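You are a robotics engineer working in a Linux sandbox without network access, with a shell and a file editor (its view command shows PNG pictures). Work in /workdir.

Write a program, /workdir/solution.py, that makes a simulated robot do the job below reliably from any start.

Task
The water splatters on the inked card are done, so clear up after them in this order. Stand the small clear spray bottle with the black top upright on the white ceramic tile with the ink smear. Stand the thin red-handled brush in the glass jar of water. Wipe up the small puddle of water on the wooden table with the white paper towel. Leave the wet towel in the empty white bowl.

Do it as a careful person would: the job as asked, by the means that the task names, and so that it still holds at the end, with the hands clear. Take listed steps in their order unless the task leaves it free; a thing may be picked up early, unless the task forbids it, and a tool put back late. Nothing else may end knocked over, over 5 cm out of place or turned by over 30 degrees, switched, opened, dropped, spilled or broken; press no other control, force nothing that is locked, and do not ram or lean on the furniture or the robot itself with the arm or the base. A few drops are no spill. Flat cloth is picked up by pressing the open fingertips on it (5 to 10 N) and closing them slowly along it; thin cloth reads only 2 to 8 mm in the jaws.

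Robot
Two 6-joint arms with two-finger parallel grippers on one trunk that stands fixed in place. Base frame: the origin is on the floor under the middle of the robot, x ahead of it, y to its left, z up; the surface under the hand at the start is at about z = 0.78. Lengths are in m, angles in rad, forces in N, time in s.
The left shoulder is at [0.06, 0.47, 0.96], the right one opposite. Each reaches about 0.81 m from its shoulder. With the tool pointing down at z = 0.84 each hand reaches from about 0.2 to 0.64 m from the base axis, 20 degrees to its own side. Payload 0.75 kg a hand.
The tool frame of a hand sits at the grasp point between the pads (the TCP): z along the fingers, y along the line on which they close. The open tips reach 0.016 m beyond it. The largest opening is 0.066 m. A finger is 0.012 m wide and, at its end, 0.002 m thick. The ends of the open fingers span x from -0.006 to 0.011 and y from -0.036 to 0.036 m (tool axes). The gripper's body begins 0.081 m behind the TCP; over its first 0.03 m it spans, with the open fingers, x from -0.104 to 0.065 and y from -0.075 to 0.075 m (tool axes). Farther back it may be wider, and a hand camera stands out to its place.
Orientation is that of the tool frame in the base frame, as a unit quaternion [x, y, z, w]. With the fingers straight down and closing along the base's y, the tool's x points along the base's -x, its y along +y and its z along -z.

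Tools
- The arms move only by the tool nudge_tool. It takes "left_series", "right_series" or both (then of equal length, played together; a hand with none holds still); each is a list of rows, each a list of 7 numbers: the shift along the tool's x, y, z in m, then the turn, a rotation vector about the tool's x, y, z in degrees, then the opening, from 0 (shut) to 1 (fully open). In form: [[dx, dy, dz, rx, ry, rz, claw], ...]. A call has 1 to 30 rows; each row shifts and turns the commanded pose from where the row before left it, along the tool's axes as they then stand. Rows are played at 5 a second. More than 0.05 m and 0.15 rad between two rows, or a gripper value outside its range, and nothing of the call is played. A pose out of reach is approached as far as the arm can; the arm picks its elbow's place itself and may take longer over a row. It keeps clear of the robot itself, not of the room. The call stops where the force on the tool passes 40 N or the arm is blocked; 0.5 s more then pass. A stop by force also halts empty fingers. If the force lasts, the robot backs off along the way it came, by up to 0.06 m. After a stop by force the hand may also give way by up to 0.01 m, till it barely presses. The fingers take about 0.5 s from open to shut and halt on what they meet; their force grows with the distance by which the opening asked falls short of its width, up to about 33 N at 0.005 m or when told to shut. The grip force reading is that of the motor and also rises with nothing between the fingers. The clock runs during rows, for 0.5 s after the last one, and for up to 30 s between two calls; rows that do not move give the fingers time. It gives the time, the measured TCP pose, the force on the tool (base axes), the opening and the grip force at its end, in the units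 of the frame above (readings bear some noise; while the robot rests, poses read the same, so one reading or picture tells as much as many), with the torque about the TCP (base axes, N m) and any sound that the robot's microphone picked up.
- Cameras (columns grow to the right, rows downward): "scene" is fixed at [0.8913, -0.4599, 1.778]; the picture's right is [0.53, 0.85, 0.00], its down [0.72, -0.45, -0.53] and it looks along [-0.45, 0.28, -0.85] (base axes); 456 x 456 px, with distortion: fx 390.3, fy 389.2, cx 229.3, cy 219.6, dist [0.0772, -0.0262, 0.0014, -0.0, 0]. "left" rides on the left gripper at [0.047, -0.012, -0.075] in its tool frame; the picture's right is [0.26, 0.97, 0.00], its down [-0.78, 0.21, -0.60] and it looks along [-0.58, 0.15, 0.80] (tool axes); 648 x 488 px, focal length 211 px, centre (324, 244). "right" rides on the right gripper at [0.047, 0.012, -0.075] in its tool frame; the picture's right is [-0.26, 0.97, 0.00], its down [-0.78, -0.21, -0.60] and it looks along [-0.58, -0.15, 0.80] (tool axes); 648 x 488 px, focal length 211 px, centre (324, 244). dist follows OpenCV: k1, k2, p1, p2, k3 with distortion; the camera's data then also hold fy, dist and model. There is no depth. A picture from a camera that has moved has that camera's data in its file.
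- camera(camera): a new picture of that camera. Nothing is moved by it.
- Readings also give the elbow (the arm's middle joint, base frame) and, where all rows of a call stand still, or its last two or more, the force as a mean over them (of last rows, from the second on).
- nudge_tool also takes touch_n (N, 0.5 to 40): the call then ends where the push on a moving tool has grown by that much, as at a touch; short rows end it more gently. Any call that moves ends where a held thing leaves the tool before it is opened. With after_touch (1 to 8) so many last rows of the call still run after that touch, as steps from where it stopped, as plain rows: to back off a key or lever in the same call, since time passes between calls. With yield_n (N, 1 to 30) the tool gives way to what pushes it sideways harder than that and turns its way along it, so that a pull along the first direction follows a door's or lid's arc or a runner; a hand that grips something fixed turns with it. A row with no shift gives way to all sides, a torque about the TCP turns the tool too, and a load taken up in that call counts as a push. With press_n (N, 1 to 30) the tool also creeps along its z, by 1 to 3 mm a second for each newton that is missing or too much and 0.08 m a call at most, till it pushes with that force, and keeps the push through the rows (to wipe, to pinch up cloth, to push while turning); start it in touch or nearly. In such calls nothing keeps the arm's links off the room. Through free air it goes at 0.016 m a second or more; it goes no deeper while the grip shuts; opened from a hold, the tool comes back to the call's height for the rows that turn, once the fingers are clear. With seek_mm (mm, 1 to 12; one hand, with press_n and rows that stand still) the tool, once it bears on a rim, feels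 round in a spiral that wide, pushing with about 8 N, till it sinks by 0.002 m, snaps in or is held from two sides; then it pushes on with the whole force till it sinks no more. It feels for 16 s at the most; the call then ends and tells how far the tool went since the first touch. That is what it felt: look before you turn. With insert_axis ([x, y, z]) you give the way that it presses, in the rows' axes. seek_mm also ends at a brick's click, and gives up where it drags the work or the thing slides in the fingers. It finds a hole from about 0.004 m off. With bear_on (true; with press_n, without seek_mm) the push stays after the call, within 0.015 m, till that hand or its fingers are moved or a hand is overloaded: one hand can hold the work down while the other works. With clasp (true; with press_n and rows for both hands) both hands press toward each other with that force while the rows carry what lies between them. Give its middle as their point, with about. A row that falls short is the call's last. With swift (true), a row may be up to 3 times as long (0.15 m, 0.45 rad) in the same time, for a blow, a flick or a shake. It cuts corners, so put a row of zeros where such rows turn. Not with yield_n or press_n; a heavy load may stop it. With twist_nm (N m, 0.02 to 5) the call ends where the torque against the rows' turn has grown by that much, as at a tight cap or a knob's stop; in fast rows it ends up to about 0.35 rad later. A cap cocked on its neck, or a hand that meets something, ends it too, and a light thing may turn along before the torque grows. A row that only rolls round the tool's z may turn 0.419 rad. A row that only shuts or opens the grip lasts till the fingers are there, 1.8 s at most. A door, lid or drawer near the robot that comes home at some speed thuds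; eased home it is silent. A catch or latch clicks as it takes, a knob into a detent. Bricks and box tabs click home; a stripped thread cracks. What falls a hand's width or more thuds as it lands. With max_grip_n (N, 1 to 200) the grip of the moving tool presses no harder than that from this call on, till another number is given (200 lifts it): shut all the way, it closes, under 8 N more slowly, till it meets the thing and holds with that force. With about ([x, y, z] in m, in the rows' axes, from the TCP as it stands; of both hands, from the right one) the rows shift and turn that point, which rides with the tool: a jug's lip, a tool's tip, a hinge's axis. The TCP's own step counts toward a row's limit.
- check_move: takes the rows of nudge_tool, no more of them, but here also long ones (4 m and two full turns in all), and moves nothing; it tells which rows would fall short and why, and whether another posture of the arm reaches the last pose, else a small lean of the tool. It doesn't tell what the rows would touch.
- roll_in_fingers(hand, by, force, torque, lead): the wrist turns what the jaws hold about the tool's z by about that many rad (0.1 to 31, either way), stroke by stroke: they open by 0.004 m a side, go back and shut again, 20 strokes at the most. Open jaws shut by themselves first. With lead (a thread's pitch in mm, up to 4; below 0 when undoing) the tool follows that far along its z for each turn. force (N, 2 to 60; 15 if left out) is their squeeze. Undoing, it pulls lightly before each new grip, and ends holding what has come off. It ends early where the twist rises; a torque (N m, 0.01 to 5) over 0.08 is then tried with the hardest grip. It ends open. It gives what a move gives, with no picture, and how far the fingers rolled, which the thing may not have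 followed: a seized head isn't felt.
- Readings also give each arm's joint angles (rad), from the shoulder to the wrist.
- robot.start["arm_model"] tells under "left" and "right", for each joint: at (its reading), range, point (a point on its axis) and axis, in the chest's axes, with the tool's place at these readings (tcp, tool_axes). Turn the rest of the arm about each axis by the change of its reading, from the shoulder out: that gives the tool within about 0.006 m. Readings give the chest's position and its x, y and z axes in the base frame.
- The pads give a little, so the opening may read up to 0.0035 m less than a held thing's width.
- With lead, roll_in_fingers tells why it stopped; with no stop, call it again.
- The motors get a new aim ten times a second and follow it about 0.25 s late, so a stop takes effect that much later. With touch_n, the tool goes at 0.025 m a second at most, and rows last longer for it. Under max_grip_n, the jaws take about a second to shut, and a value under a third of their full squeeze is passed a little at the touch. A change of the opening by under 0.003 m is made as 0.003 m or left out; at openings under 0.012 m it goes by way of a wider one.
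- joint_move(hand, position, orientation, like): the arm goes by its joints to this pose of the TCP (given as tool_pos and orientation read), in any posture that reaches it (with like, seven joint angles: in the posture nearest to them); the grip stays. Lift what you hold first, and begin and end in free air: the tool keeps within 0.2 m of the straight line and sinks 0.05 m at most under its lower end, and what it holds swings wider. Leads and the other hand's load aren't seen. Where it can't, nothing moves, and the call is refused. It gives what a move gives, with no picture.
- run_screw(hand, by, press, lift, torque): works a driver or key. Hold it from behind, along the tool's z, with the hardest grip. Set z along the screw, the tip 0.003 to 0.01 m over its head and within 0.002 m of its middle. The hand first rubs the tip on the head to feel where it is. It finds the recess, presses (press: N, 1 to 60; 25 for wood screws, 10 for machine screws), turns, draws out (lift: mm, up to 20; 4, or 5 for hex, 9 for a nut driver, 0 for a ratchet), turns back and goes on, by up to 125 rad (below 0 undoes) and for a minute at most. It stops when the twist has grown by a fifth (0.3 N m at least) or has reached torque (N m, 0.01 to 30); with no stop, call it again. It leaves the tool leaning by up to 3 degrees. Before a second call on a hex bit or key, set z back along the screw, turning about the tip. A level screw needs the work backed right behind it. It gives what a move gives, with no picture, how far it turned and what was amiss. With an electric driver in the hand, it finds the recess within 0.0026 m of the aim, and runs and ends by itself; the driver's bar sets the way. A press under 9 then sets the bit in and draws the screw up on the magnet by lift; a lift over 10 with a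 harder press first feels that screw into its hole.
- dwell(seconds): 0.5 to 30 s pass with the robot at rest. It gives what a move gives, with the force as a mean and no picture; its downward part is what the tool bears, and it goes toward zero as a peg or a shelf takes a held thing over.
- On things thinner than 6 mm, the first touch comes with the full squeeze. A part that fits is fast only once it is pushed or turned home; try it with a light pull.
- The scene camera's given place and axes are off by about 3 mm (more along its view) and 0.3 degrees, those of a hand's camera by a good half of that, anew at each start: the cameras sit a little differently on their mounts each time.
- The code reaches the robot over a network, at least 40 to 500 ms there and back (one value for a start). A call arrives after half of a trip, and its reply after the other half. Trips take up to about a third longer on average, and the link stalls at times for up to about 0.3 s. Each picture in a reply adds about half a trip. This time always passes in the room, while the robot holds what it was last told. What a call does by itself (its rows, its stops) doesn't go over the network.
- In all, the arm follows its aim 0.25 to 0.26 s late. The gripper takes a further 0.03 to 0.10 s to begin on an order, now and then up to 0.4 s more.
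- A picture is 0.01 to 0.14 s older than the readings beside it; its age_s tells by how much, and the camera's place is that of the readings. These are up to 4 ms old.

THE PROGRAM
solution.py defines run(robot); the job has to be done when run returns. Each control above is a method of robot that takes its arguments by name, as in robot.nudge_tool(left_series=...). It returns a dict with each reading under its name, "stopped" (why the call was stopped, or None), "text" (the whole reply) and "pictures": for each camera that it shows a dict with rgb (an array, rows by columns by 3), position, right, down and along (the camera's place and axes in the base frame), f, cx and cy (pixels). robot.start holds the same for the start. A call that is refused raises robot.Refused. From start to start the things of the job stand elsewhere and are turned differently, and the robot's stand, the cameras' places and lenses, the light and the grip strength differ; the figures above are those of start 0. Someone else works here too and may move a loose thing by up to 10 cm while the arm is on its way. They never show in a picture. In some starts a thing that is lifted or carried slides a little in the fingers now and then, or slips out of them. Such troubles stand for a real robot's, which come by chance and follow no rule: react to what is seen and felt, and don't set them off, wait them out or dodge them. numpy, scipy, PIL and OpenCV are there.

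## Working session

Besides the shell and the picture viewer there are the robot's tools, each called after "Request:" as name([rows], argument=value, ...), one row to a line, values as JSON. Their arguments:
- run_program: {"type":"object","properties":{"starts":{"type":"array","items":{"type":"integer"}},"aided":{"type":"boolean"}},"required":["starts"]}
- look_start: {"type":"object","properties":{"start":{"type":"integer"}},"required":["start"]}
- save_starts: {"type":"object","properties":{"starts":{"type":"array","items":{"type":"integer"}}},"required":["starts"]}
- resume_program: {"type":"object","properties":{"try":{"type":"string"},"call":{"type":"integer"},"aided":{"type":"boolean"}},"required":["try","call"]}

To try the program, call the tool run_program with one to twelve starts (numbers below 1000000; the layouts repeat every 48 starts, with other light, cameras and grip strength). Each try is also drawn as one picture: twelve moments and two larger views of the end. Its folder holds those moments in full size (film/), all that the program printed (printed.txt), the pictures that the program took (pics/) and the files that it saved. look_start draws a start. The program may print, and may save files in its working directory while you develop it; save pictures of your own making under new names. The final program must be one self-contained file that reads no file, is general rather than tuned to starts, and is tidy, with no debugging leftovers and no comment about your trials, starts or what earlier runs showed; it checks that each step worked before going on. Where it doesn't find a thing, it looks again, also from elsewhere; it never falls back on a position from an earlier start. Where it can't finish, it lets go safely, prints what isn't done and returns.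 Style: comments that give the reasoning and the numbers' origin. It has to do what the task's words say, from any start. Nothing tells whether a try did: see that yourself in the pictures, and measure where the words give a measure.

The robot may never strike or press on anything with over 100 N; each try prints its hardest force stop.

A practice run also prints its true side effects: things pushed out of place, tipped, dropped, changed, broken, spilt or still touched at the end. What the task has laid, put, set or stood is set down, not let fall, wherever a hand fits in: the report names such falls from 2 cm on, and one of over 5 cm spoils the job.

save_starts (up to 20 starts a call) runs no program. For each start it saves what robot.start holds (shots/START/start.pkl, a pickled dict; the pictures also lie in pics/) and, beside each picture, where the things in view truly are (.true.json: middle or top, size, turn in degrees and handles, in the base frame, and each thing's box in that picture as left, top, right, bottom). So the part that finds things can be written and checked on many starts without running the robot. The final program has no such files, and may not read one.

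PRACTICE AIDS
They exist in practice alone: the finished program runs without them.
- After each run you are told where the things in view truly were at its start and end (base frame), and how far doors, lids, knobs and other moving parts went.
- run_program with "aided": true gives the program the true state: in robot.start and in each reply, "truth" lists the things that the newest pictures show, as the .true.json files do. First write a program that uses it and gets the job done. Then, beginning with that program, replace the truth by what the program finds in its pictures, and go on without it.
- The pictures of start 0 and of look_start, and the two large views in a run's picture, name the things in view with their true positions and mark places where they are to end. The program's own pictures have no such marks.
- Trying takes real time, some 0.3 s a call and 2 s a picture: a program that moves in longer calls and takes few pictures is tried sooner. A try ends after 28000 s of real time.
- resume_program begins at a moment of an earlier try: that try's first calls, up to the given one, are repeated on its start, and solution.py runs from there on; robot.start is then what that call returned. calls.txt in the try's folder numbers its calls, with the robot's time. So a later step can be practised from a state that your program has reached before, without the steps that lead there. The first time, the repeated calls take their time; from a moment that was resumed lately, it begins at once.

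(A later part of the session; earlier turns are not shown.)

View /workdir/dev/a.png

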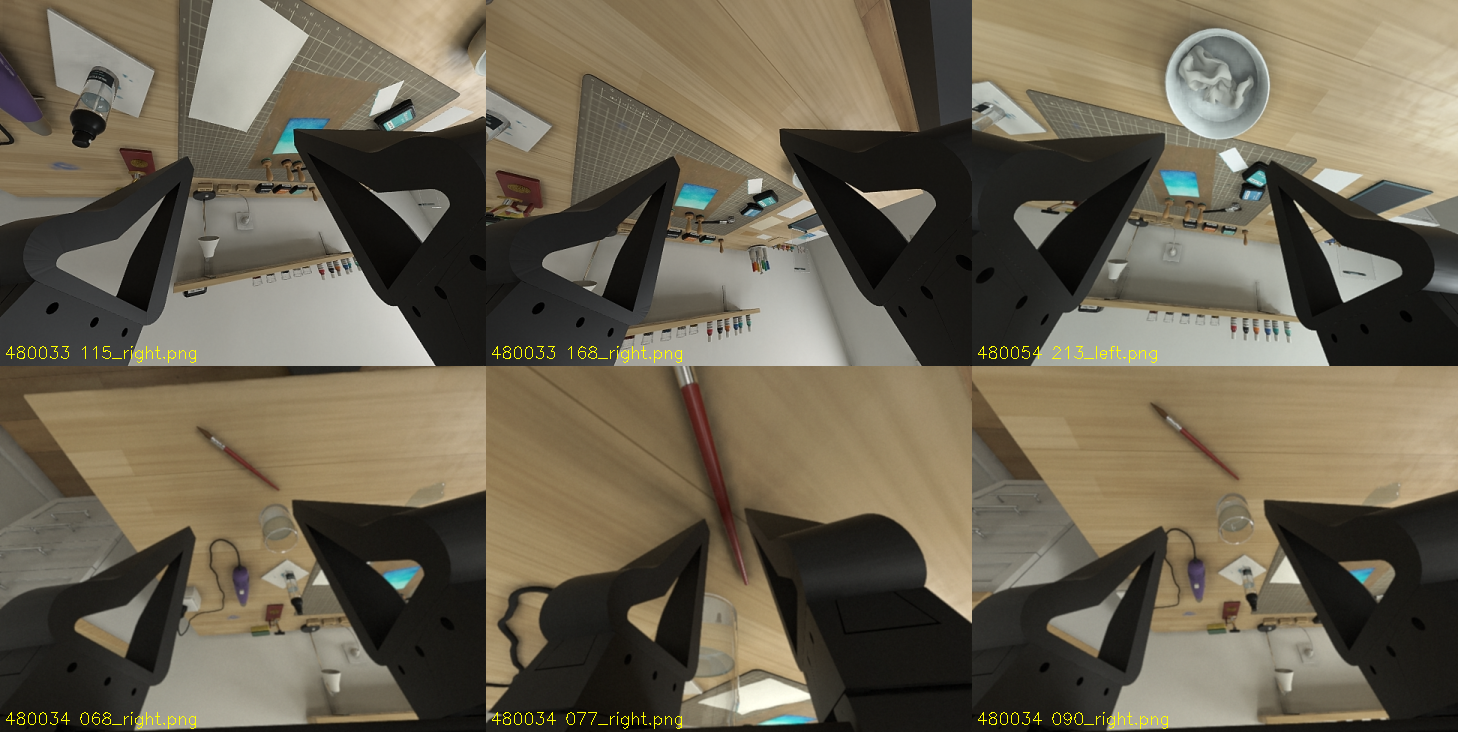

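Request:
run_program(starts=[480028,480035,480036,480037,480038,480039,480040,480041,480042,480043,480044,480045])

```text
start 480028: the program ran to its end; ended at 387 s after 188 calls; force stops 0; side effects: none; picture: runs/038_start480028/film.png
truly, at the start (base frame, m): mister bottle middle [0.42, 0.0, 0.831], turned -90.0 degrees; palette tile middle [0.735, -0.102, 0.783], turned -13.0 degrees; round brush middle [0.37, -0.372, 0.784], turned 52.0 degrees; water jar middle [0.406, -0.235, 0.823], turned -149.0 degrees; paper towel middle [0.62, 0.096, 0.784], its own corners [[0.525, 0.174, 0.785], [0.512, 0.037, 0.784], [0.716, 0.018, 0.785], [0.729, 0.155, 0.787]], 100% lying open; water dish middle [0.355, 0.434, 0.803], turned 165.0 degrees; spray button middle [0.42, 0.0, 0.904], slid to -0.0 (shut 0.0, open 0.006); spray top middle [0.42, 0.0, 0.843], turned -90.0 degrees; heat tool switch middle [0.65, -0.23, 0.834], slid to 0.0 (shut 0.0, open 0.012); heat tool middle [0.687, -0.23, 0.805], turned -90.0 degrees
truly, at the end (base frame, m): mister bottle middle [0.721, -0.106, 0.838], turned -77.0 degrees; palette tile middle [0.735, -0.102, 0.783], turned -13.0 degrees; round brush middle [0.423, -0.243, 0.859], turned 151.0 degrees; water jar middle [0.406, -0.235, 0.823], turned -149.0 degrees; paper towel middle [0.351, 0.418, 0.797], its own corners [[0.334, 0.362, 0.836], [0.378, 0.415, 0.818], [0.388, 0.488, 0.785], [0.331, 0.444, 0.785]], 26% lying open; water dish middle [0.355, 0.434, 0.803], turned 165.0 degrees
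truly, parts that move: spray button slides from 0 (shut) to 6 (open) mm: -0 at the start, -0 to -0 on the way, -0 at the end; heat tool switch slides from 0 (shut) to 12 (open) mm: 0 at the start, 0 to 0 on the way, 0 at the end; embossing press lever turns from -18 (shut) to 0 (open) degrees: -18 at the start, -18 to -18 on the way, -18 at the end
Trouble: the brush is no longer where it was

start 480035: the program ran to its end; ended at 341 s after 171 calls; force stops 0; side effects: none; picture: runs/038_start480035/film.png
truly, at the start (base frame, m): mister bottle middle [0.42, 0.0, 0.831], turned -90.0 degrees; palette tile middle [0.639, -0.112, 0.783], turned 91.0 degrees; round brush middle [0.308, -0.371, 0.784], turned -52.0 degrees; water jar middle [0.354, -0.147, 0.823], turned 100.0 degrees; paper towel middle [0.62, 0.096, 0.784], its own corners [[0.525, 0.174, 0.785], [0.512, 0.037, 0.784], [0.716, 0.018, 0.785], [0.729, 0.155, 0.787]], 100% lying open; water dish middle [0.366, 0.453, 0.803], turned 76.0 degrees; spray button middle [0.42, 0.0, 0.904], slid to -0.0 (shut 0.0, open 0.006); spray top middle [0.42, 0.0, 0.843], turned -90.0 degrees; heat tool switch middle [0.65, -0.23, 0.834], slid to 0.0 (shut 0.0, open 0.012); heat tool middle [0.687, -0.23, 0.805], turned -90.0 degrees
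truly, at the end (base frame, m): mister bottle middle [0.638, -0.11, 0.838], turned -89.0 degrees; palette tile middle [0.639, -0.112, 0.783], turned 91.0 degrees; round brush middle [0.373, -0.149, 0.859], turned 175.0 degrees; water jar middle [0.354, -0.147, 0.823], turned 100.0 degrees; paper towel middle [0.366, 0.452, 0.798], its own corners [[0.328, 0.398, 0.804], [0.401, 0.437, 0.785], [0.395, 0.521, 0.831], [0.34, 0.515, 0.81]], 33% lying open; water dish middle [0.366, 0.453, 0.803], turned 76.0 degrees
truly, parts that move: spray button slides from 0 (shut) to 6 (open) mm: -0 at the start, -0 to -0 on the way, -0 at the end; heat tool switch slides from 0 (shut) to 12 (open) mm: 0 at the start, 0 to 0 on the way, 0 at the end; embossing press lever turns from -18 (shut) to 0 (open) degrees: -18 at the start, -18 to -18 on the way, -18 at the end

start 480036: the program ran to its end; ended at 367 s after 189 calls; force stops 0; side effects: none; picture: runs/038_start480036/film.png
truly, at the start (base frame, m): mister bottle middle [0.42, -0.05, 0.831], turned -90.0 degrees; palette tile middle [0.738, -0.119, 0.783], turned 13.0 degrees; round brush middle [0.299, -0.248, 0.784], turned -51.0 degrees; water jar middle [0.435, -0.32, 0.823], turned 85.0 degrees; paper towel middle [0.62, 0.046, 0.784], its own corners [[0.525, 0.124, 0.785], [0.512, -0.013, 0.784], [0.716, -0.032, 0.785], [0.729, 0.105, 0.787]], 100% lying open; water dish middle [0.345, 0.451, 0.803], turned -138.0 degrees; spray button middle [0.42, -0.05, 0.904], slid to -0.0 (shut 0.0, open 0.006); spray top middle [0.42, -0.05, 0.843], turned -90.0 degrees; heat tool switch middle [0.65, -0.28, 0.834], slid to 0.0 (shut 0.0, open 0.012); heat tool middle [0.687, -0.28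, 0.805], turned -90.0 degrees
truly, at the end (base frame, m): mister bottle middle [0.719, -0.112, 0.838], turned 177.0 degrees; palette tile middle [0.738, -0.119, 0.783], turned 12.0 degrees; round brush middle [0.446, -0.304, 0.859], turned -119.0 degrees; water jar middle [0.435, -0.32, 0.823], turned 85.0 degrees; paper towel middle [0.345, 0.453, 0.794], its own corners [[0.322, 0.407, 0.792], [0.387, 0.451, 0.785], [0.404, 0.472, 0.789], [0.344, 0.519, 0.808]], 29% lying open; water dish middle [0.345, 0.451, 0.803], turned -138.0 degrees
truly, parts that move: spray button slides from 0 (shut) to 6 (open) mm: -0 at the start, -0 to -0 on the way, -0 at the end; heat tool switch slides from 0 (shut) to 12 (open) mm: 0 at the start, 0 to 0 on the way, 0 at the end; embossing press lever turns from -18 (shut) to 0 (open) degrees: -18 at the start, -18 to -18 on the way, -18 at the end
Trouble: stopped in row 6 (left hand): the held thing left the tool; the commanded pose is now the measured one

start 480037: the program ran to its end; ended at 415 s after 186 calls; force stops 0; side effects: none; picture: runs/038_start480037/film.png
truly, at the start (base frame, m): mister bottle middle [0.42, 0.0, 0.831], turned -90.0 degrees; palette tile middle [0.601, -0.074, 0.783], turned 161.0 degrees; round brush middle [0.34, -0.179, 0.784], turned 85.0 degrees; water jar middle [0.43, -0.219, 0.823], turned -151.0 degrees; paper towel middle [0.62, 0.096, 0.784], its own corners [[0.525, 0.174, 0.785], [0.512, 0.037, 0.784], [0.716, 0.018, 0.785], [0.729, 0.155, 0.787]], 100% lying open; water dish middle [0.281, 0.333, 0.803], turned 107.0 degrees; spray button middle [0.42, 0.0, 0.904], slid to -0.0 (shut 0.0, open 0.006); spray top middle [0.42, 0.0, 0.843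], turned -90.0 degrees; heat tool switch middle [0.65, -0.23, 0.834], slid to 0.0 (shut 0.0, open 0.012); heat tool middle [0.687, -0.23, 0.805], turned -90.0 degrees
truly, at the end (base frame, m): mister bottle middle [0.596, -0.067, 0.838], turned -94.0 degrees; palette tile middle [0.601, -0.074, 0.783], turned 161.0 degrees; round brush middle [0.434, -0.2, 0.859], turned -113.0 degrees; water jar middle [0.43, -0.219, 0.823], turned -151.0 degrees; paper towel middle [0.278, 0.334, 0.799], its own corners [[0.226, 0.301, 0.791], [0.285, 0.338, 0.831], [0.27, 0.381, 0.799], [0.237, 0.326, 0.785]], 20% lying open; water dish middle [0.281, 0.333, 0.803], turned 107.0 degrees
truly, parts that move: spray button slides from 0 (shut) to 6 (open) mm: -0 at the start, -0 to -0 on the way, -0 at the end; heat tool switch slides from 0 (shut) to 12 (open) mm: 0 at the start, 0 to 0 on the way, 0 at the end; embossing press lever turns from -18 (shut) to 0 (open) degrees: -18 at the start, -18 to -18 on the way, -18 at the end
Trouble: the brush is no longer where it was

start 480038: the program ran to its end; ended at 391 s after 167 calls; force stops 0; side effects: none; picture: runs/038_start480038/film.png
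truly, at the start (base frame, m): mister bottle middle [0.42, -0.2, 0.831], turned -90.0 degrees; palette tile middle [0.554, -0.27, 0.783], turned 77.0 degrees; round brush middle [0.317, -0.324, 0.784], turned -50.0 degrees; water jar middle [0.429, -0.383, 0.823], turned -77.0 degrees; paper towel middle [0.62, -0.104, 0.784], its own corners [[0.525, -0.026, 0.785], [0.512, -0.163, 0.784], [0.716, -0.183, 0.785], [0.729, -0.046, 0.787]], 100% lying open; water dish middle [0.297, 0.222, 0.803], turned 36.0 degrees; spray button middle [0.42, -0.2, 0.904], slid to -0.0 (shut 0.0, open 0.006); spray top middle [0.42, -0.2, 0.843], turned -90.0 degrees; heat tool switch middle [0.65, -0.43, 0.834], slid to 0.0 (shut 0.0, open 0.012); card offcut middle [0.566, 0.237, 0.783], its own corners [[0.578, 0.281, 0.783], [0.522, 0.225, 0.783], [0.554, 0.193, 0.783], [0.61, 0.25, 0.783]], 100% lying open; heat tool middle [0.687, -0.43, 0.805], turned -90.0 degrees
truly, at the end (base frame, m): mister bottle middle [0.544, -0.267, 0.838], turned -92.0 degrees; palette tile middle [0.554, -0.27, 0.783], turned 77.0 degrees; round brush middle [0.443, -0.395, 0.859], turned 148.0 degrees; water jar middle [0.429, -0.383, 0.823], turned -77.0 degrees; paper towel middle [0.293, 0.231, 0.796], its own corners [[0.252, 0.235, 0.793], [0.258, 0.189, 0.79], [0.346, 0.176, 0.805], [0.357, 0.26, 0.825]], 37% lying open; water dish middle [0.297, 0.222, 0.803], turned 36.0 degrees; spray button middle [0.544, -0.267, 0.911], slid to -0.0 (shut 0.0, open 0.006); spray top middle [0.544, -0.267, 0.85], turned -92.0 degrees
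truly, parts that move: spray button slides from 0 (shut) to 6 (open) mm: -0 at the start, -0 to -0 on the way, -0 at the end; heat tool switch slides from 0 (shut) to 12 (open) mm: 0 at the start, 0 to 0 on the way, 0 at the end; embossing press lever turns from -18 (shut) to 0 (open) degrees: -18 at the start, -18 to -18 on the way, -18 at the end

start 480039: the program ran to its end; ended at 491 s after 203 calls; force stops 0; side effects: none; picture: runs/038_start480039/film.png
truly, at the start (base frame, m): mister bottle middle [0.42, 0.05, 0.831], turned -90.0 degrees; palette tile middle [0.558, -0.076, 0.783], turned 87.0 degrees; round brush middle [0.258, -0.31, 0.784], turned 42.0 degrees; water jar middle [0.401, -0.082, 0.823], turned 91.0 degrees; paper towel middle [0.62, 0.146, 0.784], its own corners [[0.525, 0.224, 0.785], [0.512, 0.087, 0.784], [0.716, 0.068, 0.785], [0.729, 0.205, 0.787]], 100% lying open; water dish middle [0.286, 0.548, 0.803], turned 27.0 degrees; spray button middle [0.42, 0.05, 0.904], slid to -0.0 (shut 0.0, open 0.006); spray top middle [0.42, 0.05, 0.843], turned -90.0 degrees; card offcut middle [0.566, 0.487, 0.783], its own corners [[0.578, 0.531, 0.783], [0.522, 0.475, 0.783], [0.554, 0.443, 0.783], [0.61, 0.5, 0.783]], 100% lying open
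truly, at the end (base frame, m): mister bottle middle [0.55, -0.08, 0.838], turned -35.0 degrees; palette tile middle [0.558, -0.076, 0.783], turned 87.0 degrees; round brush middle [0.393, -0.065, 0.859], turned -70.0 degrees; water jar middle [0.401, -0.082, 0.823], turned 91.0 degrees; paper towel middle [0.297, 0.545, 0.8], its own corners [[0.308, 0.497, 0.785], [0.334, 0.569, 0.785], [0.329, 0.604, 0.816], [0.219, 0.551, 0.804]], 36% lying open; water dish middle [0.286, 0.548, 0.803], turned 27.0 degrees; spray button middle [0.55, -0.08, 0.911], slid to -0.0 (shut 0.0, open 0.006)
truly, parts that move: spray button slides from 0 (shut) to 6 (open) mm: -0 at the start, -0 to -0 on the way, -0 at the end; heat tool switch slides from 0 (shut) to 12 (open) mm: 0 at the start, 0 to 0 on the way, 0 at the end; embossing press lever turns from -18 (shut) to 0 (open) degrees: -18 at the start, -18 to -18 on the way, -18 at the end

start 480040: the program ran to its end; ended at 463 s after 211 calls; force stops 0; side effects: none; picture: runs/038_start480040/film.png
truly, at the start (base frame, m): mister bottle middle [0.42, 0.05, 0.831], turned -90.0 degrees; palette tile middle [0.618, -0.03, 0.783], turned -113.0 degrees; round brush middle [0.233, -0.133, 0.784], turned -73.0 degrees; water jar middle [0.437, -0.186, 0.823], turned -83.0 degrees; paper towel middle [0.62, 0.146, 0.784], its own corners [[0.525, 0.224, 0.785], [0.512, 0.087, 0.784], [0.716, 0.067, 0.785], [0.729, 0.204, 0.787]], 100% lying open; water dish middle [0.336, 0.57, 0.803], turned 125.0 degrees; spray button middle [0.42, 0.05, 0.904], slid to -0.0 (shut 0.0, open 0.006); spray top middle [0.42, 0.05, 0.843], turned -90.0 degrees; card offcut middle [0.566, 0.487, 0.783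], its own corners [[0.579, 0.531, 0.783], [0.522, 0.475, 0.783], [0.554, 0.443, 0.783], [0.61, 0.5, 0.783]], 100% lying open; heat tool switch middle [0.65, -0.18, 0.834], slid to 0.0 (shut 0.0, open 0.012)
truly, at the end (base frame, m): mister bottle middle [0.609, -0.029, 0.838], turned -95.0 degrees; palette tile middle [0.618, -0.03, 0.783], turned -113.0 degrees; round brush middle [0.455, -0.191, 0.859], turned 169.0 degrees; water jar middle [0.437, -0.186, 0.823], turned -83.0 degrees; paper towel middle [0.326, 0.555, 0.799], its own corners [[0.299, 0.487, 0.819], [0.374, 0.54, 0.808], [0.404, 0.568, 0.806], [0.31, 0.587, 0.787]], 30% lying open; water dish middle [0.336, 0.57, 0.803], turned 125.0 degrees
truly, parts that move: spray button slides from 0 (shut) to 6 (open) mm: -0 at the start, -0 to -0 on the way, -0 at the end; heat tool switch slides from 0 (shut) to 12 (open) mm: 0 at the start, 0 to 0 on the way, 0 at the end; embossing press lever turns from -18 (shut) to 0 (open) degrees: -18 at the start, -18 to -18 on the way, -18 at the end
Trouble: stopped in row 8 (left hand): the held thing left the tool; the commanded pose is now the measured one

start 480041: the program ran to its end; ended at 443 s after 222 calls; force stops 0; side effects: none; picture: runs/038_start480041/film.png
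truly, at the start (base frame, m): mister bottle middle [0.42, -0.2, 0.831], turned -90.0 degrees; palette tile middle [0.728, -0.295, 0.783], turned -150.0 degrees; round brush middle [0.242, -0.383, 0.784], turned -70.0 degrees; water jar middle [0.488, -0.274, 0.823], turned -159.0 degrees; paper towel middle [0.62, -0.104, 0.784], its own corners [[0.525, -0.026, 0.785], [0.512, -0.163, 0.784], [0.716, -0.182, 0.785], [0.729, -0.045, 0.787]], 100% lying open; water dish middle [0.372, 0.308, 0.803], turned -75.0 degrees; spray button middle [0.42, -0.2, 0.904], slid to -0.0 (shut 0.0, open 0.006); spray top middle [0.42, -0.2, 0.843], turned -90.0 degrees; heat tool switch middle [0.65, -0.43, 0.834], slid to 0.0 (shut 0.0, open 0.012); heat tool middle [0.687, -0.43, 0.805], turned -90.0 degrees; card offcut middle [0.566, 0.237, 0.783], its own corners [[0.578, 0.281, 0.783], [0.522, 0.225, 0.783], [0.554, 0.193, 0.783], [0.61, 0.25, 0.783]], 100% lying open
truly, at the end (base frame, m): mister bottle middle [0.722, -0.281, 0.838], turned -76.0 degrees; palette tile middle [0.728, -0.295, 0.783], turned -150.0 degrees; round brush middle [0.493, -0.255, 0.859], turned -122.0 degrees; water jar middle [0.488, -0.274, 0.823], turned -159.0 degrees; paper towel middle [0.366, 0.306, 0.795], its own corners [[0.312, 0.29, 0.808], [0.359, 0.255, 0.792], [0.431, 0.308, 0.787], [0.368, 0.378, 0.819]], 34% lying open; water dish middle [0.372, 0.308, 0.803], turned -75.0 degrees
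truly, parts that move: spray button slides from 0 (shut) to 6 (open) mm: -0 at the start, -0 to -0 on the way, -0 at the end; heat tool switch slides from 0 (shut) to 12 (open) mm: 0 at the start, 0 to 0 on the way, 0 at the end; embossing press lever turns from -18 (shut) to 0 (open) degrees: -18 at the start, -18 to -18 on the way, -18 at the end
Trouble: the brush is no longer where it was

start 480042: the program ran to its end; ended at 346 s after 169 calls; force stops 0; side effects: none; picture: runs/038_start480042/film.png
truly, at the start (base frame, m): mister bottle middle [0.42, -0.2, 0.831], turned -90.0 degrees; palette tile middle [0.665, -0.275, 0.783], turned -92.0 degrees; round brush middle [0.274, -0.347, 0.784], turned 86.0 degrees; water jar middle [0.483, -0.317, 0.823], turned -25.0 degrees; paper towel middle [0.62, -0.104, 0.784], its own corners [[0.525, -0.026, 0.785], [0.512, -0.163, 0.784], [0.716, -0.183, 0.785], [0.729, -0.046, 0.787]], 100% lying open; water dish middle [0.398, 0.155, 0.803], turned 96.0 degrees; spray button middle [0.42, -0.2, 0.904], slid to -0.0 (shut 0.0, open 0.006); spray top middle [0.42, -0.2, 0.843], turned -90.0 degrees; heat tool switch middle [0.65, -0.43, 0.834], slid to 0.0 (shut 0.0, open 0.012); heat tool middle [0.687, -0.43, 0.805], turned -90.0 degrees; card offcut middle [0.566, 0.237, 0.783], its own corners [[0.578, 0.281, 0.783], [0.522, 0.225, 0.783], [0.554, 0.193, 0.783], [0.61, 0.25, 0.783]], 100% lying open
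truly, at the end (base frame, m): mister bottle middle [0.67, -0.27, 0.838], turned -62.0 degrees; palette tile middle [0.665, -0.275, 0.783], turned -92.0 degrees; round brush middle [0.49, -0.3, 0.86], turned -127.0 degrees; water jar middle [0.483, -0.317, 0.823], turned -25.0 degrees; paper towel middle [0.398, 0.159, 0.799], its own corners [[0.363, 0.18, 0.798], [0.402, 0.114, 0.787], [0.46, 0.122, 0.819], [0.409, 0.215, 0.785]], 34% lying open; water dish middle [0.398, 0.155, 0.803], turned 96.0 degrees
truly, parts that move: spray button slides from 0 (shut) to 6 (open) mm: -0 at the start, -0 to -0 on the way, -0 at the end; heat tool switch slides from 0 (shut) to 12 (open) mm: 0 at the start, 0 to 0 on the way, 0 at the end; embossing press lever turns from -18 (shut) to 0 (open) degrees: -18 at the start, -18 to -18 on the way, -18 at the end

start 480043: the program ran to its end; ended at 386 s after 172 calls; force stops 0; side effects: none; picture: runs/038_start480043/film.png
truly, at the start (base frame, m): mister bottle middle [0.42, 0.0, 0.831], turned -90.0 degrees; palette tile middle [0.579, -0.106, 0.783], turned -106.0 degrees; round brush middle [0.277, -0.325, 0.784], turned 127.0 degrees; water jar middle [0.42, -0.127, 0.823], turned 68.0 degrees; paper towel middle [0.62, 0.096, 0.784], its own corners [[0.525, 0.174, 0.785], [0.512, 0.037, 0.784], [0.716, 0.017, 0.785], [0.729, 0.154, 0.787]], 100% lying open; water dish middle [0.357, 0.486, 0.803], turned 150.0 degrees; spray button middle [0.42, 0.0, 0.904], slid to -0.0 (shut 0.0, open 0.006); spray top middle [0.42, 0.0, 0.843], turned -90.0 degrees
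truly, at the end (base frame, m): mister bottle middle [0.568, -0.107, 0.838], turned -36.0 degrees; palette tile middle [0.579, -0.106, 0.783], turned -106.0 degrees; round brush middle [0.437, -0.119, 0.859], turned -159.0 degrees; water jar middle [0.42, -0.127, 0.823], turned 68.0 degrees; paper towel middle [0.356, 0.479, 0.795], its own corners [[0.367, 0.548, 0.792], [0.325, 0.465, 0.785], [0.352, 0.433, 0.798], [0.383, 0.462, 0.807]], 24% lying open; water dish middle [0.357, 0.486, 0.803], turned 150.0 degrees; spray button middle [0.568, -0.107, 0.911], slid to -0.0 (shut 0.0, open 0.006); spray top middle [0.568, -0.107, 0.85], turned -36.0 degrees
truly, parts that move: spray button slides from 0 (shut) to 6 (open) mm: -0 at the start, -0 to -0 on the way, -0 at the end; heat tool switch slides from 0 (shut) to 12 (open) mm: 0 at the start, 0 to 0 on the way, 0 at the end; embossing press lever turns from -18 (shut) to 0 (open) degrees: -18 at the start, -18 to -18 on the way, -18 at the end

start 480044: the program ran to its end; ended at 388 s after 193 calls; force stops 0; side effects: none; picture: runs/038_start480044/film.png
truly, at the start (base frame, m): mister bottle middle [0.42, -0.2, 0.831], turned -90.0 degrees; palette tile middle [0.692, -0.3, 0.783], turned -72.0 degrees; round brush middle [0.307, -0.385, 0.784], turned 177.0 degrees; water jar middle [0.416, -0.316, 0.823], turned 40.0 degrees; paper towel middle [0.62, -0.104, 0.784], its own corners [[0.525, -0.026, 0.785], [0.512, -0.163, 0.784], [0.716, -0.182, 0.785], [0.729, -0.045, 0.787]], 100% lying open; water dish middle [0.35, 0.324, 0.803], turned -91.0 degrees; spray button middle [0.42, -0.2, 0.904], slid to -0.0 (shut 0.0, open 0.006); spray top middle [0.42, -0.2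, 0.843], turned -90.0 degrees; heat tool switch middle [0.65, -0.43, 0.834], slid to 0.0 (shut 0.0, open 0.012); heat tool middle [0.687, -0.43, 0.805], turned -90.0 degrees; card offcut middle [0.566, 0.237, 0.783], its own corners [[0.578, 0.281, 0.783], [0.522, 0.225, 0.783], [0.554, 0.193, 0.783], [0.61, 0.25, 0.783]], 100% lying open
truly, at the end (base frame, m): mister bottle middle [0.676, -0.295, 0.838], turned -76.0 degrees; palette tile middle [0.692, -0.3, 0.783], turned -72.0 degrees; round brush middle [0.423, -0.298, 0.859], turned -126.0 degrees; water jar middle [0.416, -0.316, 0.823], turned 40.0 degrees; paper towel middle [0.342, 0.335, 0.801], its own corners [[0.302, 0.354, 0.801], [0.343, 0.309, 0.787], [0.416, 0.318, 0.804], [0.351, 0.392, 0.844]], 36% lying open; water dish middle [0.35, 0.324, 0.803], turned -91.0 degrees
truly, parts that move: spray button slides from 0 (shut) to 6 (open) mm: -0 at the start, -0 to -0 on the way, -0 at the end; heat tool switch slides from 0 (shut) to 12 (open) mm: 0 at the start, 0 to 0 on the way, 0 at the end; embossing press lever turns from -18 (shut) to 0 (open) degrees: -18 at the start, -18 to -18 on the way, -18 at the end

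start 480045: the program ran to its end; ended at 357 s after 182 calls; force stops 0; side effects: none; picture: runs/038_start480045/film.png
truly, at the start (base frame, m): mister bottle middle [0.42, -0.2, 0.831], turned -90.0 degrees; palette tile middle [0.643, -0.297, 0.783], turned 38.0 degrees; round brush middle [0.264, -0.429, 0.784], turned 87.0 degrees; water jar middle [0.396, -0.3, 0.823], turned 88.0 degrees; paper towel middle [0.62, -0.104, 0.784], its own corners [[0.525, -0.026, 0.785], [0.512, -0.163, 0.784], [0.716, -0.182, 0.785], [0.729, -0.045, 0.787]], 100% lying open; water dish middle [0.341, 0.297, 0.803], turned -151.0 degrees; spray button middle [0.42, -0.2, 0.904], slid to -0.0 (shut 0.0, open 0.006); spray top middle [0.42, -0.2, 0.843], turned -90.0 degrees; heat tool switch middle [0.65, -0.43, 0.834], slid to 0.0 (shut 0.0, open 0.012); card offcut middle [0.566, 0.237, 0.783], its own corners [[0.578, 0.281, 0.783], [0.522, 0.225, 0.783], [0.554, 0.193, 0.783], [0.61, 0.25, 0.783]], 100% lying open
truly, at the end (base frame, m): mister bottle middle [0.64, -0.287, 0.838], turned -61.0 degrees; palette tile middle [0.643, -0.297, 0.783], turned 38.0 degrees; round brush middle [0.411, -0.312, 0.859], turned 154.0 degrees; water jar middle [0.396, -0.3, 0.823], turned 88.0 degrees; paper towel middle [0.339, 0.303, 0.795], its own corners [[0.278, 0.303, 0.785], [0.314, 0.265, 0.792], [0.399, 0.268, 0.803], [0.388, 0.345, 0.806]], 32% lying open; water dish middle [0.341, 0.297, 0.803], turned -151.0 degrees
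truly, parts that move: spray button slides from 0 (shut) to 6 (open) mm: -0 at the start, -0 to -0 on the way, -0 at the end; heat tool switch slides from 0 (shut) to 12 (open) mm: 0 at the start, 0 to 0 on the way, 0 at the end; embossing press lever turns from -18 (shut) to 0 (open) degrees: -18 at the start, -18 to -18 on the way, -18 at the end
Trouble: the brush is no longer where it was
```

Request:
run_program(starts=[480048,480049,480050,480051,480052,480053,480055,480056,480057,480058,480059,480061])

```text
start 480048: the program ran to its end; ended at 350 s after 172 calls; force stops 0; side effects: none; picture: runs/039_start480048/film.png
truly, at the start (base frame, m): mister bottle middle [0.42, -0.2, 0.831], turned -90.0 degrees; palette tile middle [0.718, -0.301, 0.783], turned 151.0 degrees; round brush middle [0.313, -0.357, 0.784], turned 97.0 degrees; water jar middle [0.426, -0.385, 0.823], turned -146.0 degrees; paper towel middle [0.62, -0.104, 0.784], its own corners [[0.525, -0.026, 0.785], [0.512, -0.163, 0.784], [0.716, -0.183, 0.785], [0.729, -0.046, 0.787]], 100% lying open; water dish middle [0.317, 0.305, 0.803], turned -84.0 degrees; spray button middle [0.42, -0.2, 0.904], slid to -0.0 (shut 0.0, open 0.006); spray top middle [0.42, -0.2, 0.843], turned -90.0 degrees; card offcut middle [0.566, 0.237, 0.783], its own corners [[0.578, 0.281, 0.783], [0.522, 0.225, 0.783], [0.554, 0.193, 0.783], [0.61, 0.25, 0.783]], 100% lying open
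truly, at the end (base frame, m): mister bottle middle [0.712, -0.306, 0.838], turned -65.0 degrees; palette tile middle [0.718, -0.301, 0.783], turned 151.0 degrees; round brush middle [0.441, -0.374, 0.859], turned -144.0 degrees; water jar middle [0.426, -0.385, 0.823], turned -146.0 degrees; paper towel middle [0.314, 0.3, 0.798], its own corners [[0.254, 0.316, 0.785], [0.312, 0.244, 0.785], [0.353, 0.263, 0.803], [0.36, 0.356, 0.81]], 35% lying open; water dish middle [0.317, 0.305, 0.803], turned -84.0 degrees
truly, parts that move: spray button slides from 0 (shut) to 6 (open) mm: -0 at the start, -0 to -0 on the way, -0 at the end; heat tool switch slides from 0 (shut) to 12 (open) mm: 0 at the start, 0 to 0 on the way, 0 at the end; embossing press lever turns from -18 (shut) to 0 (open) degrees: -18 at the start, -18 to -18 on the way, -18 at the end

start 480049: the program ran to its end; ended at 477 s after 231 calls; force stops 0; side effects: none; picture: runs/039_start480049/film.png
truly, at the start (base frame, m): mister bottle middle [0.42, 0.0, 0.831], turned -90.0 degrees; palette tile middle [0.576, -0.116, 0.783], turned -154.0 degrees; round brush middle [0.336, -0.222, 0.784], turned 85.0 degrees; water jar middle [0.439, -0.084, 0.823], turned -16.0 degrees; paper towel middle [0.62, 0.096, 0.784], its own corners [[0.525, 0.174, 0.785], [0.512, 0.037, 0.784], [0.716, 0.018, 0.785], [0.729, 0.155, 0.787]], 100% lying open; water dish middle [0.289, 0.473, 0.803], turned -162.0 degrees; spray button middle [0.42, 0.0, 0.904], slid to -0.0 (shut 0.0, open 0.006); spray top middle [0.42, 0.0, 0.843], turned -90.0 degrees
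truly, at the end (base frame, m): mister bottle middle [0.568, -0.114, 0.838], turned -73.0 degrees; palette tile middle [0.576, -0.116, 0.783], turned -155.0 degrees; round brush middle [0.458, -0.081, 0.859], turned -171.0 degrees; water jar middle [0.439, -0.084, 0.823], turned -16.0 degrees; paper towel middle [0.286, 0.469, 0.795], its own corners [[0.255, 0.421, 0.798], [0.305, 0.444, 0.787], [0.29, 0.531, 0.788], [0.239, 0.484, 0.788]], 27% lying open; water dish middle [0.289, 0.473, 0.803], turned -162.0 degrees
truly, parts that move: spray button slides from 0 (shut) to 6 (open) mm: -0 at the start, -0 to 0.4 on the way, -0 at the end; heat tool switch slides from 0 (shut) to 12 (open) mm: 0 at the start, 0 to 0 on the way, 0 at the end; embossing press lever turns from -18 (shut) to 0 (open) degrees: -18 at the start, -18 to -18 on the way, -18 at the end
Trouble: stopped in row 4 (right hand): the held thing left the tool; the commanded pose is now the measured one
Trouble: the brush is no longer where it was
Trouble: stopped in row 3 (left hand): the held thing left the tool; the commanded pose is now the measured one

start 480050: the program ran to its end; ended at 411 s after 190 calls; force stops 0; side effects: none; picture: runs/039_start480050/film.png
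truly, at the start (base frame, m): mister bottle middle [0.42, -0.05, 0.831], turned -90.0 degrees; palette tile middle [0.576, -0.13, 0.783], turned -6.0 degrees; round brush middle [0.316, -0.395, 0.784], turned 17.0 degrees; water jar middle [0.319, -0.139, 0.823], turned -92.0 degrees; paper towel middle [0.62, 0.046, 0.784], its own corners [[0.525, 0.124, 0.785], [0.512, -0.013, 0.784], [0.716, -0.032, 0.785], [0.729, 0.105, 0.787]], 100% lying open; water dish middle [0.312, 0.418, 0.803], turned 65.0 degrees; spray button middle [0.42, -0.05, 0.904], slid to -0.0 (shut 0.0, open 0.006); spray top middle [0.42, -0.05, 0.843], turned -90.0 degrees; heat tool switch middle [0.65, -0.28, 0.834], slid to 0.0 (shut 0.0, open 0.012); heat tool middle [0.687, -0.28, 0.805], turned -90.0 degrees
truly, at the end (base frame, m): mister bottle middle [0.571, -0.127, 0.838], turned 170.0 degrees; palette tile middle [0.576, -0.13, 0.783], turned -6.0 degrees; round brush middle [0.311, -0.122, 0.859], turned -67.0 degrees; water jar middle [0.319, -0.139, 0.823], turned -92.0 degrees; paper towel middle [0.337, 0.39, 0.806], its own corners [[0.287, 0.422, 0.785], [0.321, 0.393, 0.789], [0.323, 0.326, 0.846], [0.359, 0.412, 0.785]], 19% lying open; water dish middle [0.312, 0.418, 0.803], turned 65.0 degrees; spray button middle [0.571, -0.127, 0.911], slid to -0.0 (shut 0.0, open 0.006)
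truly, parts that move: spray button slides from 0 (shut) to 6 (open) mm: -0 at the start, -0 to -0 on the way, -0 at the end; heat tool switch slides from 0 (shut) to 12 (open) mm: 0 at the start, 0 to 0 on the way, 0 at the end; embossing press lever turns from -18 (shut) to 0 (open) degrees: -18 at the start, -18 to -18 on the way, -18 at the end

start 480051: the program ran to its end; ended at 374 s after 171 calls; force stops 0; side effects: none; picture: runs/039_start480051/film.png
truly, at the start (base frame, m): mister bottle middle [0.42, -0.2, 0.831], turned -90.0 degrees; palette tile middle [0.679, -0.286, 0.783], turned 91.0 degrees; round brush middle [0.276, -0.379, 0.784], turned 77.0 degrees; water jar middle [0.43, -0.382, 0.823], turned 11.0 degrees; paper towel middle [0.62, -0.104, 0.784], its own corners [[0.525, -0.026, 0.785], [0.512, -0.163, 0.784], [0.716, -0.183, 0.785], [0.729, -0.046, 0.787]], 100% lying open; water dish middle [0.363, 0.287, 0.803], turned 169.0 degrees; spray button middle [0.42, -0.2, 0.904], slid to -0.0 (shut 0.0, open 0.006); spray top middle [0.42, -0.2, 0.843], turned -90.0 degrees
truly, at the end (base frame, m): mister bottle middle [0.673, -0.279, 0.838], turned -98.0 degrees; palette tile middle [0.679, -0.286, 0.783], turned 91.0 degrees; round brush middle [0.439, -0.366, 0.859], turned -118.0 degrees; water jar middle [0.43, -0.382, 0.823], turned 11.0 degrees; paper towel middle [0.363, 0.291, 0.797], its own corners [[0.302, 0.287, 0.787], [0.354, 0.224, 0.796], [0.428, 0.29, 0.8], [0.386, 0.347, 0.785]], 33% lying open; water dish middle [0.363, 0.287, 0.803], turned 169.0 degrees
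truly, parts that move: spray button slides from 0 (shut) to 6 (open) mm: -0 at the start, -0 to -0 on the way, -0 at the end; heat tool switch slides from 0 (shut) to 12 (open) mm: 0 at the start, 0 to 0 on the way, 0 at the end; embossing press lever turns from -18 (shut) to 0 (open) degrees: -18 at the start, -18 to -18 on the way, -18 at the end

start 480052: the program ran to its end; ended at 417 s after 194 calls; force stops 0; side effects: none; picture: runs/039_start480052/film.png
truly, at the start (base frame, m): mister bottle middle [0.42, 0.0, 0.831], turned -90.0 degrees; palette tile middle [0.671, -0.101, 0.783], turned 149.0 degrees; round brush middle [0.221, -0.312, 0.784], turned -92.0 degrees; water jar middle [0.476, -0.149, 0.823], turned 116.0 degrees; paper towel middle [0.62, 0.096, 0.784], its own corners [[0.525, 0.174, 0.785], [0.512, 0.037, 0.784], [0.716, 0.017, 0.785], [0.729, 0.154, 0.787]], 100% lying open; water dish middle [0.355, 0.509, 0.803], turned 66.0 degrees; spray button middle [0.42, 0.0, 0.904], slid to -0.0 (shut 0.0, open 0.006); spray top middle [0.42, 0.0, 0.843], turned -90.0 degrees
truly, at the end (base frame, m): mister bottle middle [0.656, -0.098, 0.838], turned -88.0 degrees; palette tile middle [0.671, -0.101, 0.783], turned 149.0 degrees; round brush middle [0.493, -0.139, 0.86], turned -170.0 degrees; water jar middle [0.476, -0.149, 0.823], turned 116.0 degrees; paper towel middle [0.344, 0.501, 0.798], its own corners [[0.394, 0.548, 0.788], [0.318, 0.508, 0.788], [0.305, 0.456, 0.834], [0.375, 0.443, 0.817]], 32% lying open; water dish middle [0.355, 0.509, 0.803], turned 66.0 degrees
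truly, parts that move: spray button slides from 0 (shut) to 6 (open) mm: -0 at the start, -0 to -0 on the way, -0 at the end; heat tool switch slides from 0 (shut) to 12 (open) mm: 0 at the start, 0 to 0 on the way, 0 at the end; embossing press lever turns from -18 (shut) to 0 (open) degrees: -18 at the start, -18 to -18 on the way, -18 at the end

start 480053: the program ran to its end; ended at 378 s after 183 calls; force stops 0; side effects: none; picture: runs/039_start480053/film.png
truly, at the start (base frame, m): mister bottle middle [0.42, -0.05, 0.831], turned -90.0 degrees; palette tile middle [0.638, -0.125, 0.783], turned -4.0 degrees; round brush middle [0.363, -0.38, 0.784], turned 135.0 degrees; water jar middle [0.415, -0.2, 0.823], turned -111.0 degrees; paper towel middle [0.62, 0.046, 0.784], its own corners [[0.525, 0.124, 0.785], [0.512, -0.013, 0.784], [0.716, -0.033, 0.785], [0.729, 0.104, 0.787]], 100% lying open; water dish middle [0.317, 0.475, 0.803], turned -129.0 degrees; spray button middle [0.42, -0.05, 0.904], slid to -0.0 (shut 0.0, open 0.006); spray top middle [0.42, -0.05, 0.843], turned -90.0 degrees; heat tool switch middle [0.65, -0.28, 0.834], slid to 0.0 (shut 0.0, open 0.012)
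truly, at the end (base frame, m): mister bottle middle [0.629, -0.123, 0.838], turned -74.0 degrees; palette tile middle [0.638, -0.125, 0.783], turned -4.0 degrees; round brush middle [0.433, -0.198, 0.859], turned 179.0 degrees; water jar middle [0.415, -0.2, 0.823], turned -111.0 degrees; paper towel middle [0.319, 0.481, 0.8], its own corners [[0.332, 0.408, 0.807], [0.335, 0.493, 0.785], [0.297, 0.525, 0.809], [0.276, 0.497, 0.788]], 28% lying open; water dish middle [0.317, 0.475, 0.803], turned -129.0 degrees
truly, parts that move: spray button slides from 0 (shut) to 6 (open) mm: -0 at the start, -0 to -0 on the way, -0 at the end; heat tool switch slides from 0 (shut) to 12 (open) mm: 0 at the start, 0 to 0 on the way, 0 at the end; embossing press lever turns from -18 (shut) to 0 (open) degrees: -18 at the start, -18 to -18 on the way, -18 at the end
Trouble: the brush is no longer where it was

start 480055: the program ran to its end; ended at 363 s after 170 calls; force stops 0; side effects: none; picture: runs/039_start480055/film.png
truly, at the start (base frame, m): mister bottle middle [0.42, 0.0, 0.831], turned -90.0 degrees; palette tile middle [0.676, -0.112, 0.783], turned 173.0 degrees; round brush middle [0.319, -0.306, 0.784], turned 42.0 degrees; water jar middle [0.34, -0.112, 0.823], turned -6.0 degrees; paper towel middle [0.62, 0.096, 0.784], its own corners [[0.525, 0.174, 0.785], [0.512, 0.037, 0.784], [0.716, 0.018, 0.785], [0.729, 0.155, 0.787]], 100% lying open; water dish middle [0.386, 0.412, 0.803], turned 82.0 degrees; spray button middle [0.42, 0.0, 0.904], slid to -0.0 (shut 0.0, open 0.006); spray top middle [0.42, 0.0, 0.843], turned -90.0 degrees
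truly, at the end (base frame, m): mister bottle middle [0.671, -0.105, 0.838], turned -52.0 degrees; palette tile middle [0.676, -0.112, 0.783], turned 173.0 degrees; round brush middle [0.331, -0.095, 0.859], turned -74.0 degrees; water jar middle [0.34, -0.112, 0.823], turned -6.0 degrees; paper towel middle [0.38, 0.397, 0.798], its own corners [[0.36, 0.345, 0.826], [0.422, 0.357, 0.804], [0.437, 0.429, 0.801], [0.329, 0.42, 0.785]], 25% lying open; water dish middle [0.386, 0.412, 0.803], turned 82.0 degrees
truly, parts that move: spray button slides from 0 (shut) to 6 (open) mm: -0 at the start, -0 to -0 on the way, -0 at the end; heat tool switch slides from 0 (shut) to 12 (open) mm: 0 at the start, 0 to 0 on the way, 0 at the end; embossing press lever turns from -18 (shut) to 0 (open) degrees: -18 at the start, -18 to -18 on the way, -18 at the end

start 480056: the program ran to its end; ended at 404 s after 184 calls; force stops 0; side effects: none; picture: runs/039_start480056/film.png
truly, at the start (base frame, m): mister bottle middle [0.42, 0.05, 0.831], turned -90.0 degrees; palette tile middle [0.576, -0.035, 0.783], turned -9.0 degrees; round brush middle [0.336, -0.284, 0.784], turned 5.0 degrees; water jar middle [0.377, -0.218, 0.823], turned 173.0 degrees; paper towel middle [0.62, 0.146, 0.784], its own corners [[0.525, 0.224, 0.785], [0.512, 0.087, 0.784], [0.716, 0.067, 0.785], [0.729, 0.204, 0.787]], 100% lying open; water dish middle [0.349, 0.565, 0.803], turned 159.0 degrees; spray button middle [0.42, 0.05, 0.904], slid to -0.0 (shut 0.0, open 0.006); spray top middle [0.42, 0.05, 0.843], turned -90.0 degrees
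truly, at the end (base frame, m): mister bottle middle [0.565, -0.032, 0.838], turned -94.0 degrees; palette tile middle [0.576, -0.035, 0.783], turned -9.0 degrees; round brush middle [0.394, -0.225, 0.859], turned 159.0 degrees; water jar middle [0.377, -0.218, 0.823], turned 173.0 degrees; paper towel middle [0.351, 0.575, 0.798], its own corners [[0.332, 0.512, 0.791], [0.41, 0.574, 0.796], [0.367, 0.627, 0.805], [0.357, 0.578, 0.795]], 31% lying open; water dish middle [0.349, 0.565, 0.803], turned 159.0 degrees
truly, parts that move: spray button slides from 0 (shut) to 6 (open) mm: -0 at the start, -0 to -0 on the way, -0 at the end; heat tool switch slides from 0 (shut) to 12 (open) mm: 0 at the start, 0 to 0 on the way, 0 at the end; embossing press lever turns from -18 (shut) to 0 (open) degrees: -18 at the start, -18 to -18 on the way, -18 at the end
Trouble: the brush is no longer where it was

start 480057: the program ran to its end; ended at 348 s after 169 calls; force stops 0; side effects: none; picture: runs/039_start480057/film.png
truly, at the start (base frame, m): mister bottle middle [0.42, 0.05, 0.831], turned -90.0 degrees; palette tile middle [0.619, -0.048, 0.783], turned -83.0 degrees; round brush middle [0.384, -0.24, 0.784], turned 126.0 degrees; water jar middle [0.352, -0.015, 0.823], turned -89.0 degrees; paper towel middle [0.62, 0.146, 0.784], its own corners [[0.525, 0.224, 0.785], [0.512, 0.087, 0.784], [0.716, 0.068, 0.785], [0.729, 0.205, 0.787]], 100% lying open; water dish middle [0.324, 0.553, 0.803], turned -128.0 degrees; spray button middle [0.42, 0.05, 0.904], slid to -0.0 (shut 0.0, open 0.006); spray top middle [0.42, 0.05, 0.843], turned -90.0 degrees; card offcut middle [0.566, 0.487, 0.783], its own corners [[0.578,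 0.531, 0.783], [0.522, 0.475, 0.783], [0.554, 0.443, 0.783], [0.61, 0.5, 0.783]], 100% lying open; inked card middle [0.721, 0.359, 0.784], its own corners [[0.641, 0.397, 0.785], [0.664, 0.291, 0.786], [0.801, 0.321, 0.786], [0.778, 0.427, 0.785]], 100% lying open; craft sheet middle [0.721, 0.356, 0.783], its own corners [[0.541, 0.435, 0.783], [0.574, 0.225, 0.784], [0.901, 0.277, 0.783], [0.868, 0.487, 0.783]], 100% lying open; ink pad lid middle [0.59, 0.568, 0.8], turned 73.0 degrees; ink pad middle [0.59, 0.568, 0.792], turned 73.0 degrees; grid mat middle [0.742, 0.365, 0.781], turned -90.0 degrees; heat tool switch middle [0.65, -0.18, 0.834], slid to 0.0 (shut 0.0, open 0.012)
truly, at the end (base frame, m): mister bottle middle [0.603, -0.044, 0.838], turned -47.0 degrees; palette tile middle [0.619, -0.048, 0.783], turned -83.0 degrees; round brush middle [0.367, -0.003, 0.859], turned -151.0 degrees; water jar middle [0.352, -0.015, 0.823], turned -89.0 degrees; paper towel middle [0.315, 0.55, 0.799], its own corners [[0.294, 0.608, 0.785], [0.261, 0.537, 0.801], [0.291, 0.498, 0.797], [0.379, 0.588, 0.8]], 24% lying open; water dish middle [0.324, 0.553, 0.803], turned -128.0 degrees
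truly, parts that move: spray button slides from 0 (shut) to 6 (open) mm: -0 at the start, -0 to -0 on the way, -0 at the end; heat tool switch slides from 0 (shut) to 12 (open) mm: 0 at the start, 0 to 0 on the way, 0 at the end; embossing press lever turns from -18 (shut) to 0 (open) degrees: -18 at the start, -18 to -18 on the way, -18 at the end

start 480058: the program ran to its end; ended at 385 s after 193 calls; force stops 0; side effects: none; picture: runs/039_start480058/film.png
truly, at the start (base frame, m): mister bottle middle [0.42, 0.0, 0.831], turned -90.0 degrees; palette tile middle [0.655, -0.088, 0.783], turned 97.0 degrees; round brush middle [0.215, -0.172, 0.784], turned -91.0 degrees; water jar middle [0.387, -0.106, 0.823], turned -97.0 degrees; paper towel middle [0.62, 0.096, 0.784], its own corners [[0.525, 0.174, 0.785], [0.512, 0.037, 0.784], [0.716, 0.017, 0.785], [0.729, 0.154, 0.787]], 100% lying open; water dish middle [0.361, 0.373, 0.803], turned 28.0 degrees; spray button middle [0.42, 0.0, 0.904], slid to -0.0 (shut 0.0, open 0.006); spray top middle [0.42, 0.0, 0.843], turned -90.0 degrees
truly, at the end (base frame, m): mister bottle middle [0.648, -0.081, 0.838], turned -39.0 degrees; palette tile middle [0.655, -0.088, 0.783], turned 97.0 degrees; round brush middle [0.405, -0.109, 0.859], turned 179.0 degrees; water jar middle [0.387, -0.106, 0.823], turned -97.0 degrees; paper towel middle [0.355, 0.369, 0.799], its own corners [[0.315, 0.346, 0.798], [0.391, 0.334, 0.785], [0.412, 0.39, 0.818], [0.306, 0.397, 0.785]], 31% lying open; water dish middle [0.361, 0.373, 0.803], turned 28.0 degrees
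truly, parts that move: spray button slides from 0 (shut) to 6 (open) mm: -0 at the start, -0 to -0 on the way, -0 at the end; heat tool switch slides from 0 (shut) to 12 (open) mm: 0 at the start, 0 to 0 on the way, 0 at the end; embossing press lever turns from -18 (shut) to 0 (open) degrees: -18 at the start, -18 to -18 on the way, -18 at the end

start 480059: the program ran to its end; ended at 418 s after 190 calls; force stops 0; side effects: none; picture: runs/039_start480059/film.png
truly, at the start (base frame, m): mister bottle middle [0.42, 0.0, 0.831], turned -90.0 degrees; palette tile middle [0.656, -0.094, 0.783], turned 60.0 degrees; round brush middle [0.291, -0.375, 0.784], turned 13.0 degrees; water jar middle [0.382, -0.122, 0.823], turned 78.0 degrees; paper towel middle [0.62, 0.096, 0.784], its own corners [[0.525, 0.174, 0.785], [0.512, 0.037, 0.784], [0.716, 0.018, 0.785], [0.729, 0.155, 0.787]], 100% lying open; water dish middle [0.367, 0.5, 0.803], turned -19.0 degrees; spray button middle [0.42, 0.0, 0.904], slid to -0.0 (shut 0.0, open 0.006); spray top middle [0.42, 0.0, 0.843], turned -90.0 degrees
truly, at the end (base frame, m): mister bottle middle [0.646, -0.087, 0.838], turned -51.0 degrees; palette tile middle [0.656, -0.094, 0.783], turned 60.0 degrees; round brush middle [0.377, -0.104, 0.859], turned -78.0 degrees; water jar middle [0.382, -0.122, 0.823], turned 78.0 degrees; paper towel middle [0.356, 0.502, 0.797], its own corners [[0.382, 0.451, 0.803], [0.394, 0.491, 0.793], [0.403, 0.504, 0.818], [0.348, 0.553, 0.819]], 28% lying open; water dish middle [0.367, 0.5, 0.803], turned -19.0 degrees
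truly, parts that move: spray button slides from 0 (shut) to 6 (open) mm: -0 at the start, -0 to -0 on the way, -0 at the end; heat tool switch slides from 0 (shut) to 12 (open) mm: 0 at the start, 0 to 0 on the way, 0 at the end; embossing press lever turns from -18 (shut) to 0 (open) degrees: -18 at the start, -18 to -18 on the way, -18 at the end
Trouble: the brush is no longer where it was

start 480061: the program ran to its end; ended at 477 s after 198 calls; force stops 0; side effects: none; picture: runs/039_start480061/film.png
truly, at the start (base frame, m): mister bottle middle [0.42, 0.0, 0.831], turned -90.0 degrees; palette tile middle [0.614, -0.095, 0.783], turned -11.0 degrees; round brush middle [0.282, -0.21, 0.784], turned 156.0 degrees; water jar middle [0.38, -0.073, 0.823], turned -104.0 degrees; paper towel middle [0.62, 0.096, 0.784], its own corners [[0.525, 0.174, 0.785], [0.512, 0.037, 0.784], [0.716, 0.018, 0.785], [0.729, 0.155, 0.787]], 100% lying open; water dish middle [0.311, 0.458, 0.803], turned 102.0 degrees; spray button middle [0.42, 0.0, 0.904], slid to -0.0 (shut 0.0, open 0.006); spray top middle [0.42, 0.0, 0.843], turned -90.0 degrees
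truly, at the end (base frame, m): mister bottle middle [0.6, -0.095, 0.838], turned -108.0 degrees; palette tile middle [0.614, -0.095, 0.783], turned -11.0 degrees; round brush middle [0.397, -0.065, 0.859], turned -156.0 degrees; water jar middle [0.38, -0.073, 0.823], turned -104.0 degrees; paper towel middle [0.307, 0.447, 0.796], its own corners [[0.273, 0.41, 0.785], [0.328, 0.438, 0.785], [0.373, 0.44, 0.807], [0.3, 0.512, 0.819]], 32% lying open; water dish middle [0.311, 0.458, 0.803], turned 103.0 degrees
truly, parts that move: spray button slides from 0 (shut) to 6 (open) mm: -0 at the start, -0 to -0 on the way, -0 at the end; heat tool switch slides from 0 (shut) to 12 (open) mm: 0 at the start, 0 to 0 on the way, 0 at the end; embossing press lever turns from -18 (shut) to 0 (open) degrees: -18 at the start, -18 to -18 on the way, -18 at the end
Trouble: the brush is no longer where it was
Trouble: stopped in row 5 (left hand): the held thing left the tool; the commanded pose is now the measured one
```

```bash
cd /workdir/dev; python ends2.py 38 39
```

```text
(no output)
```

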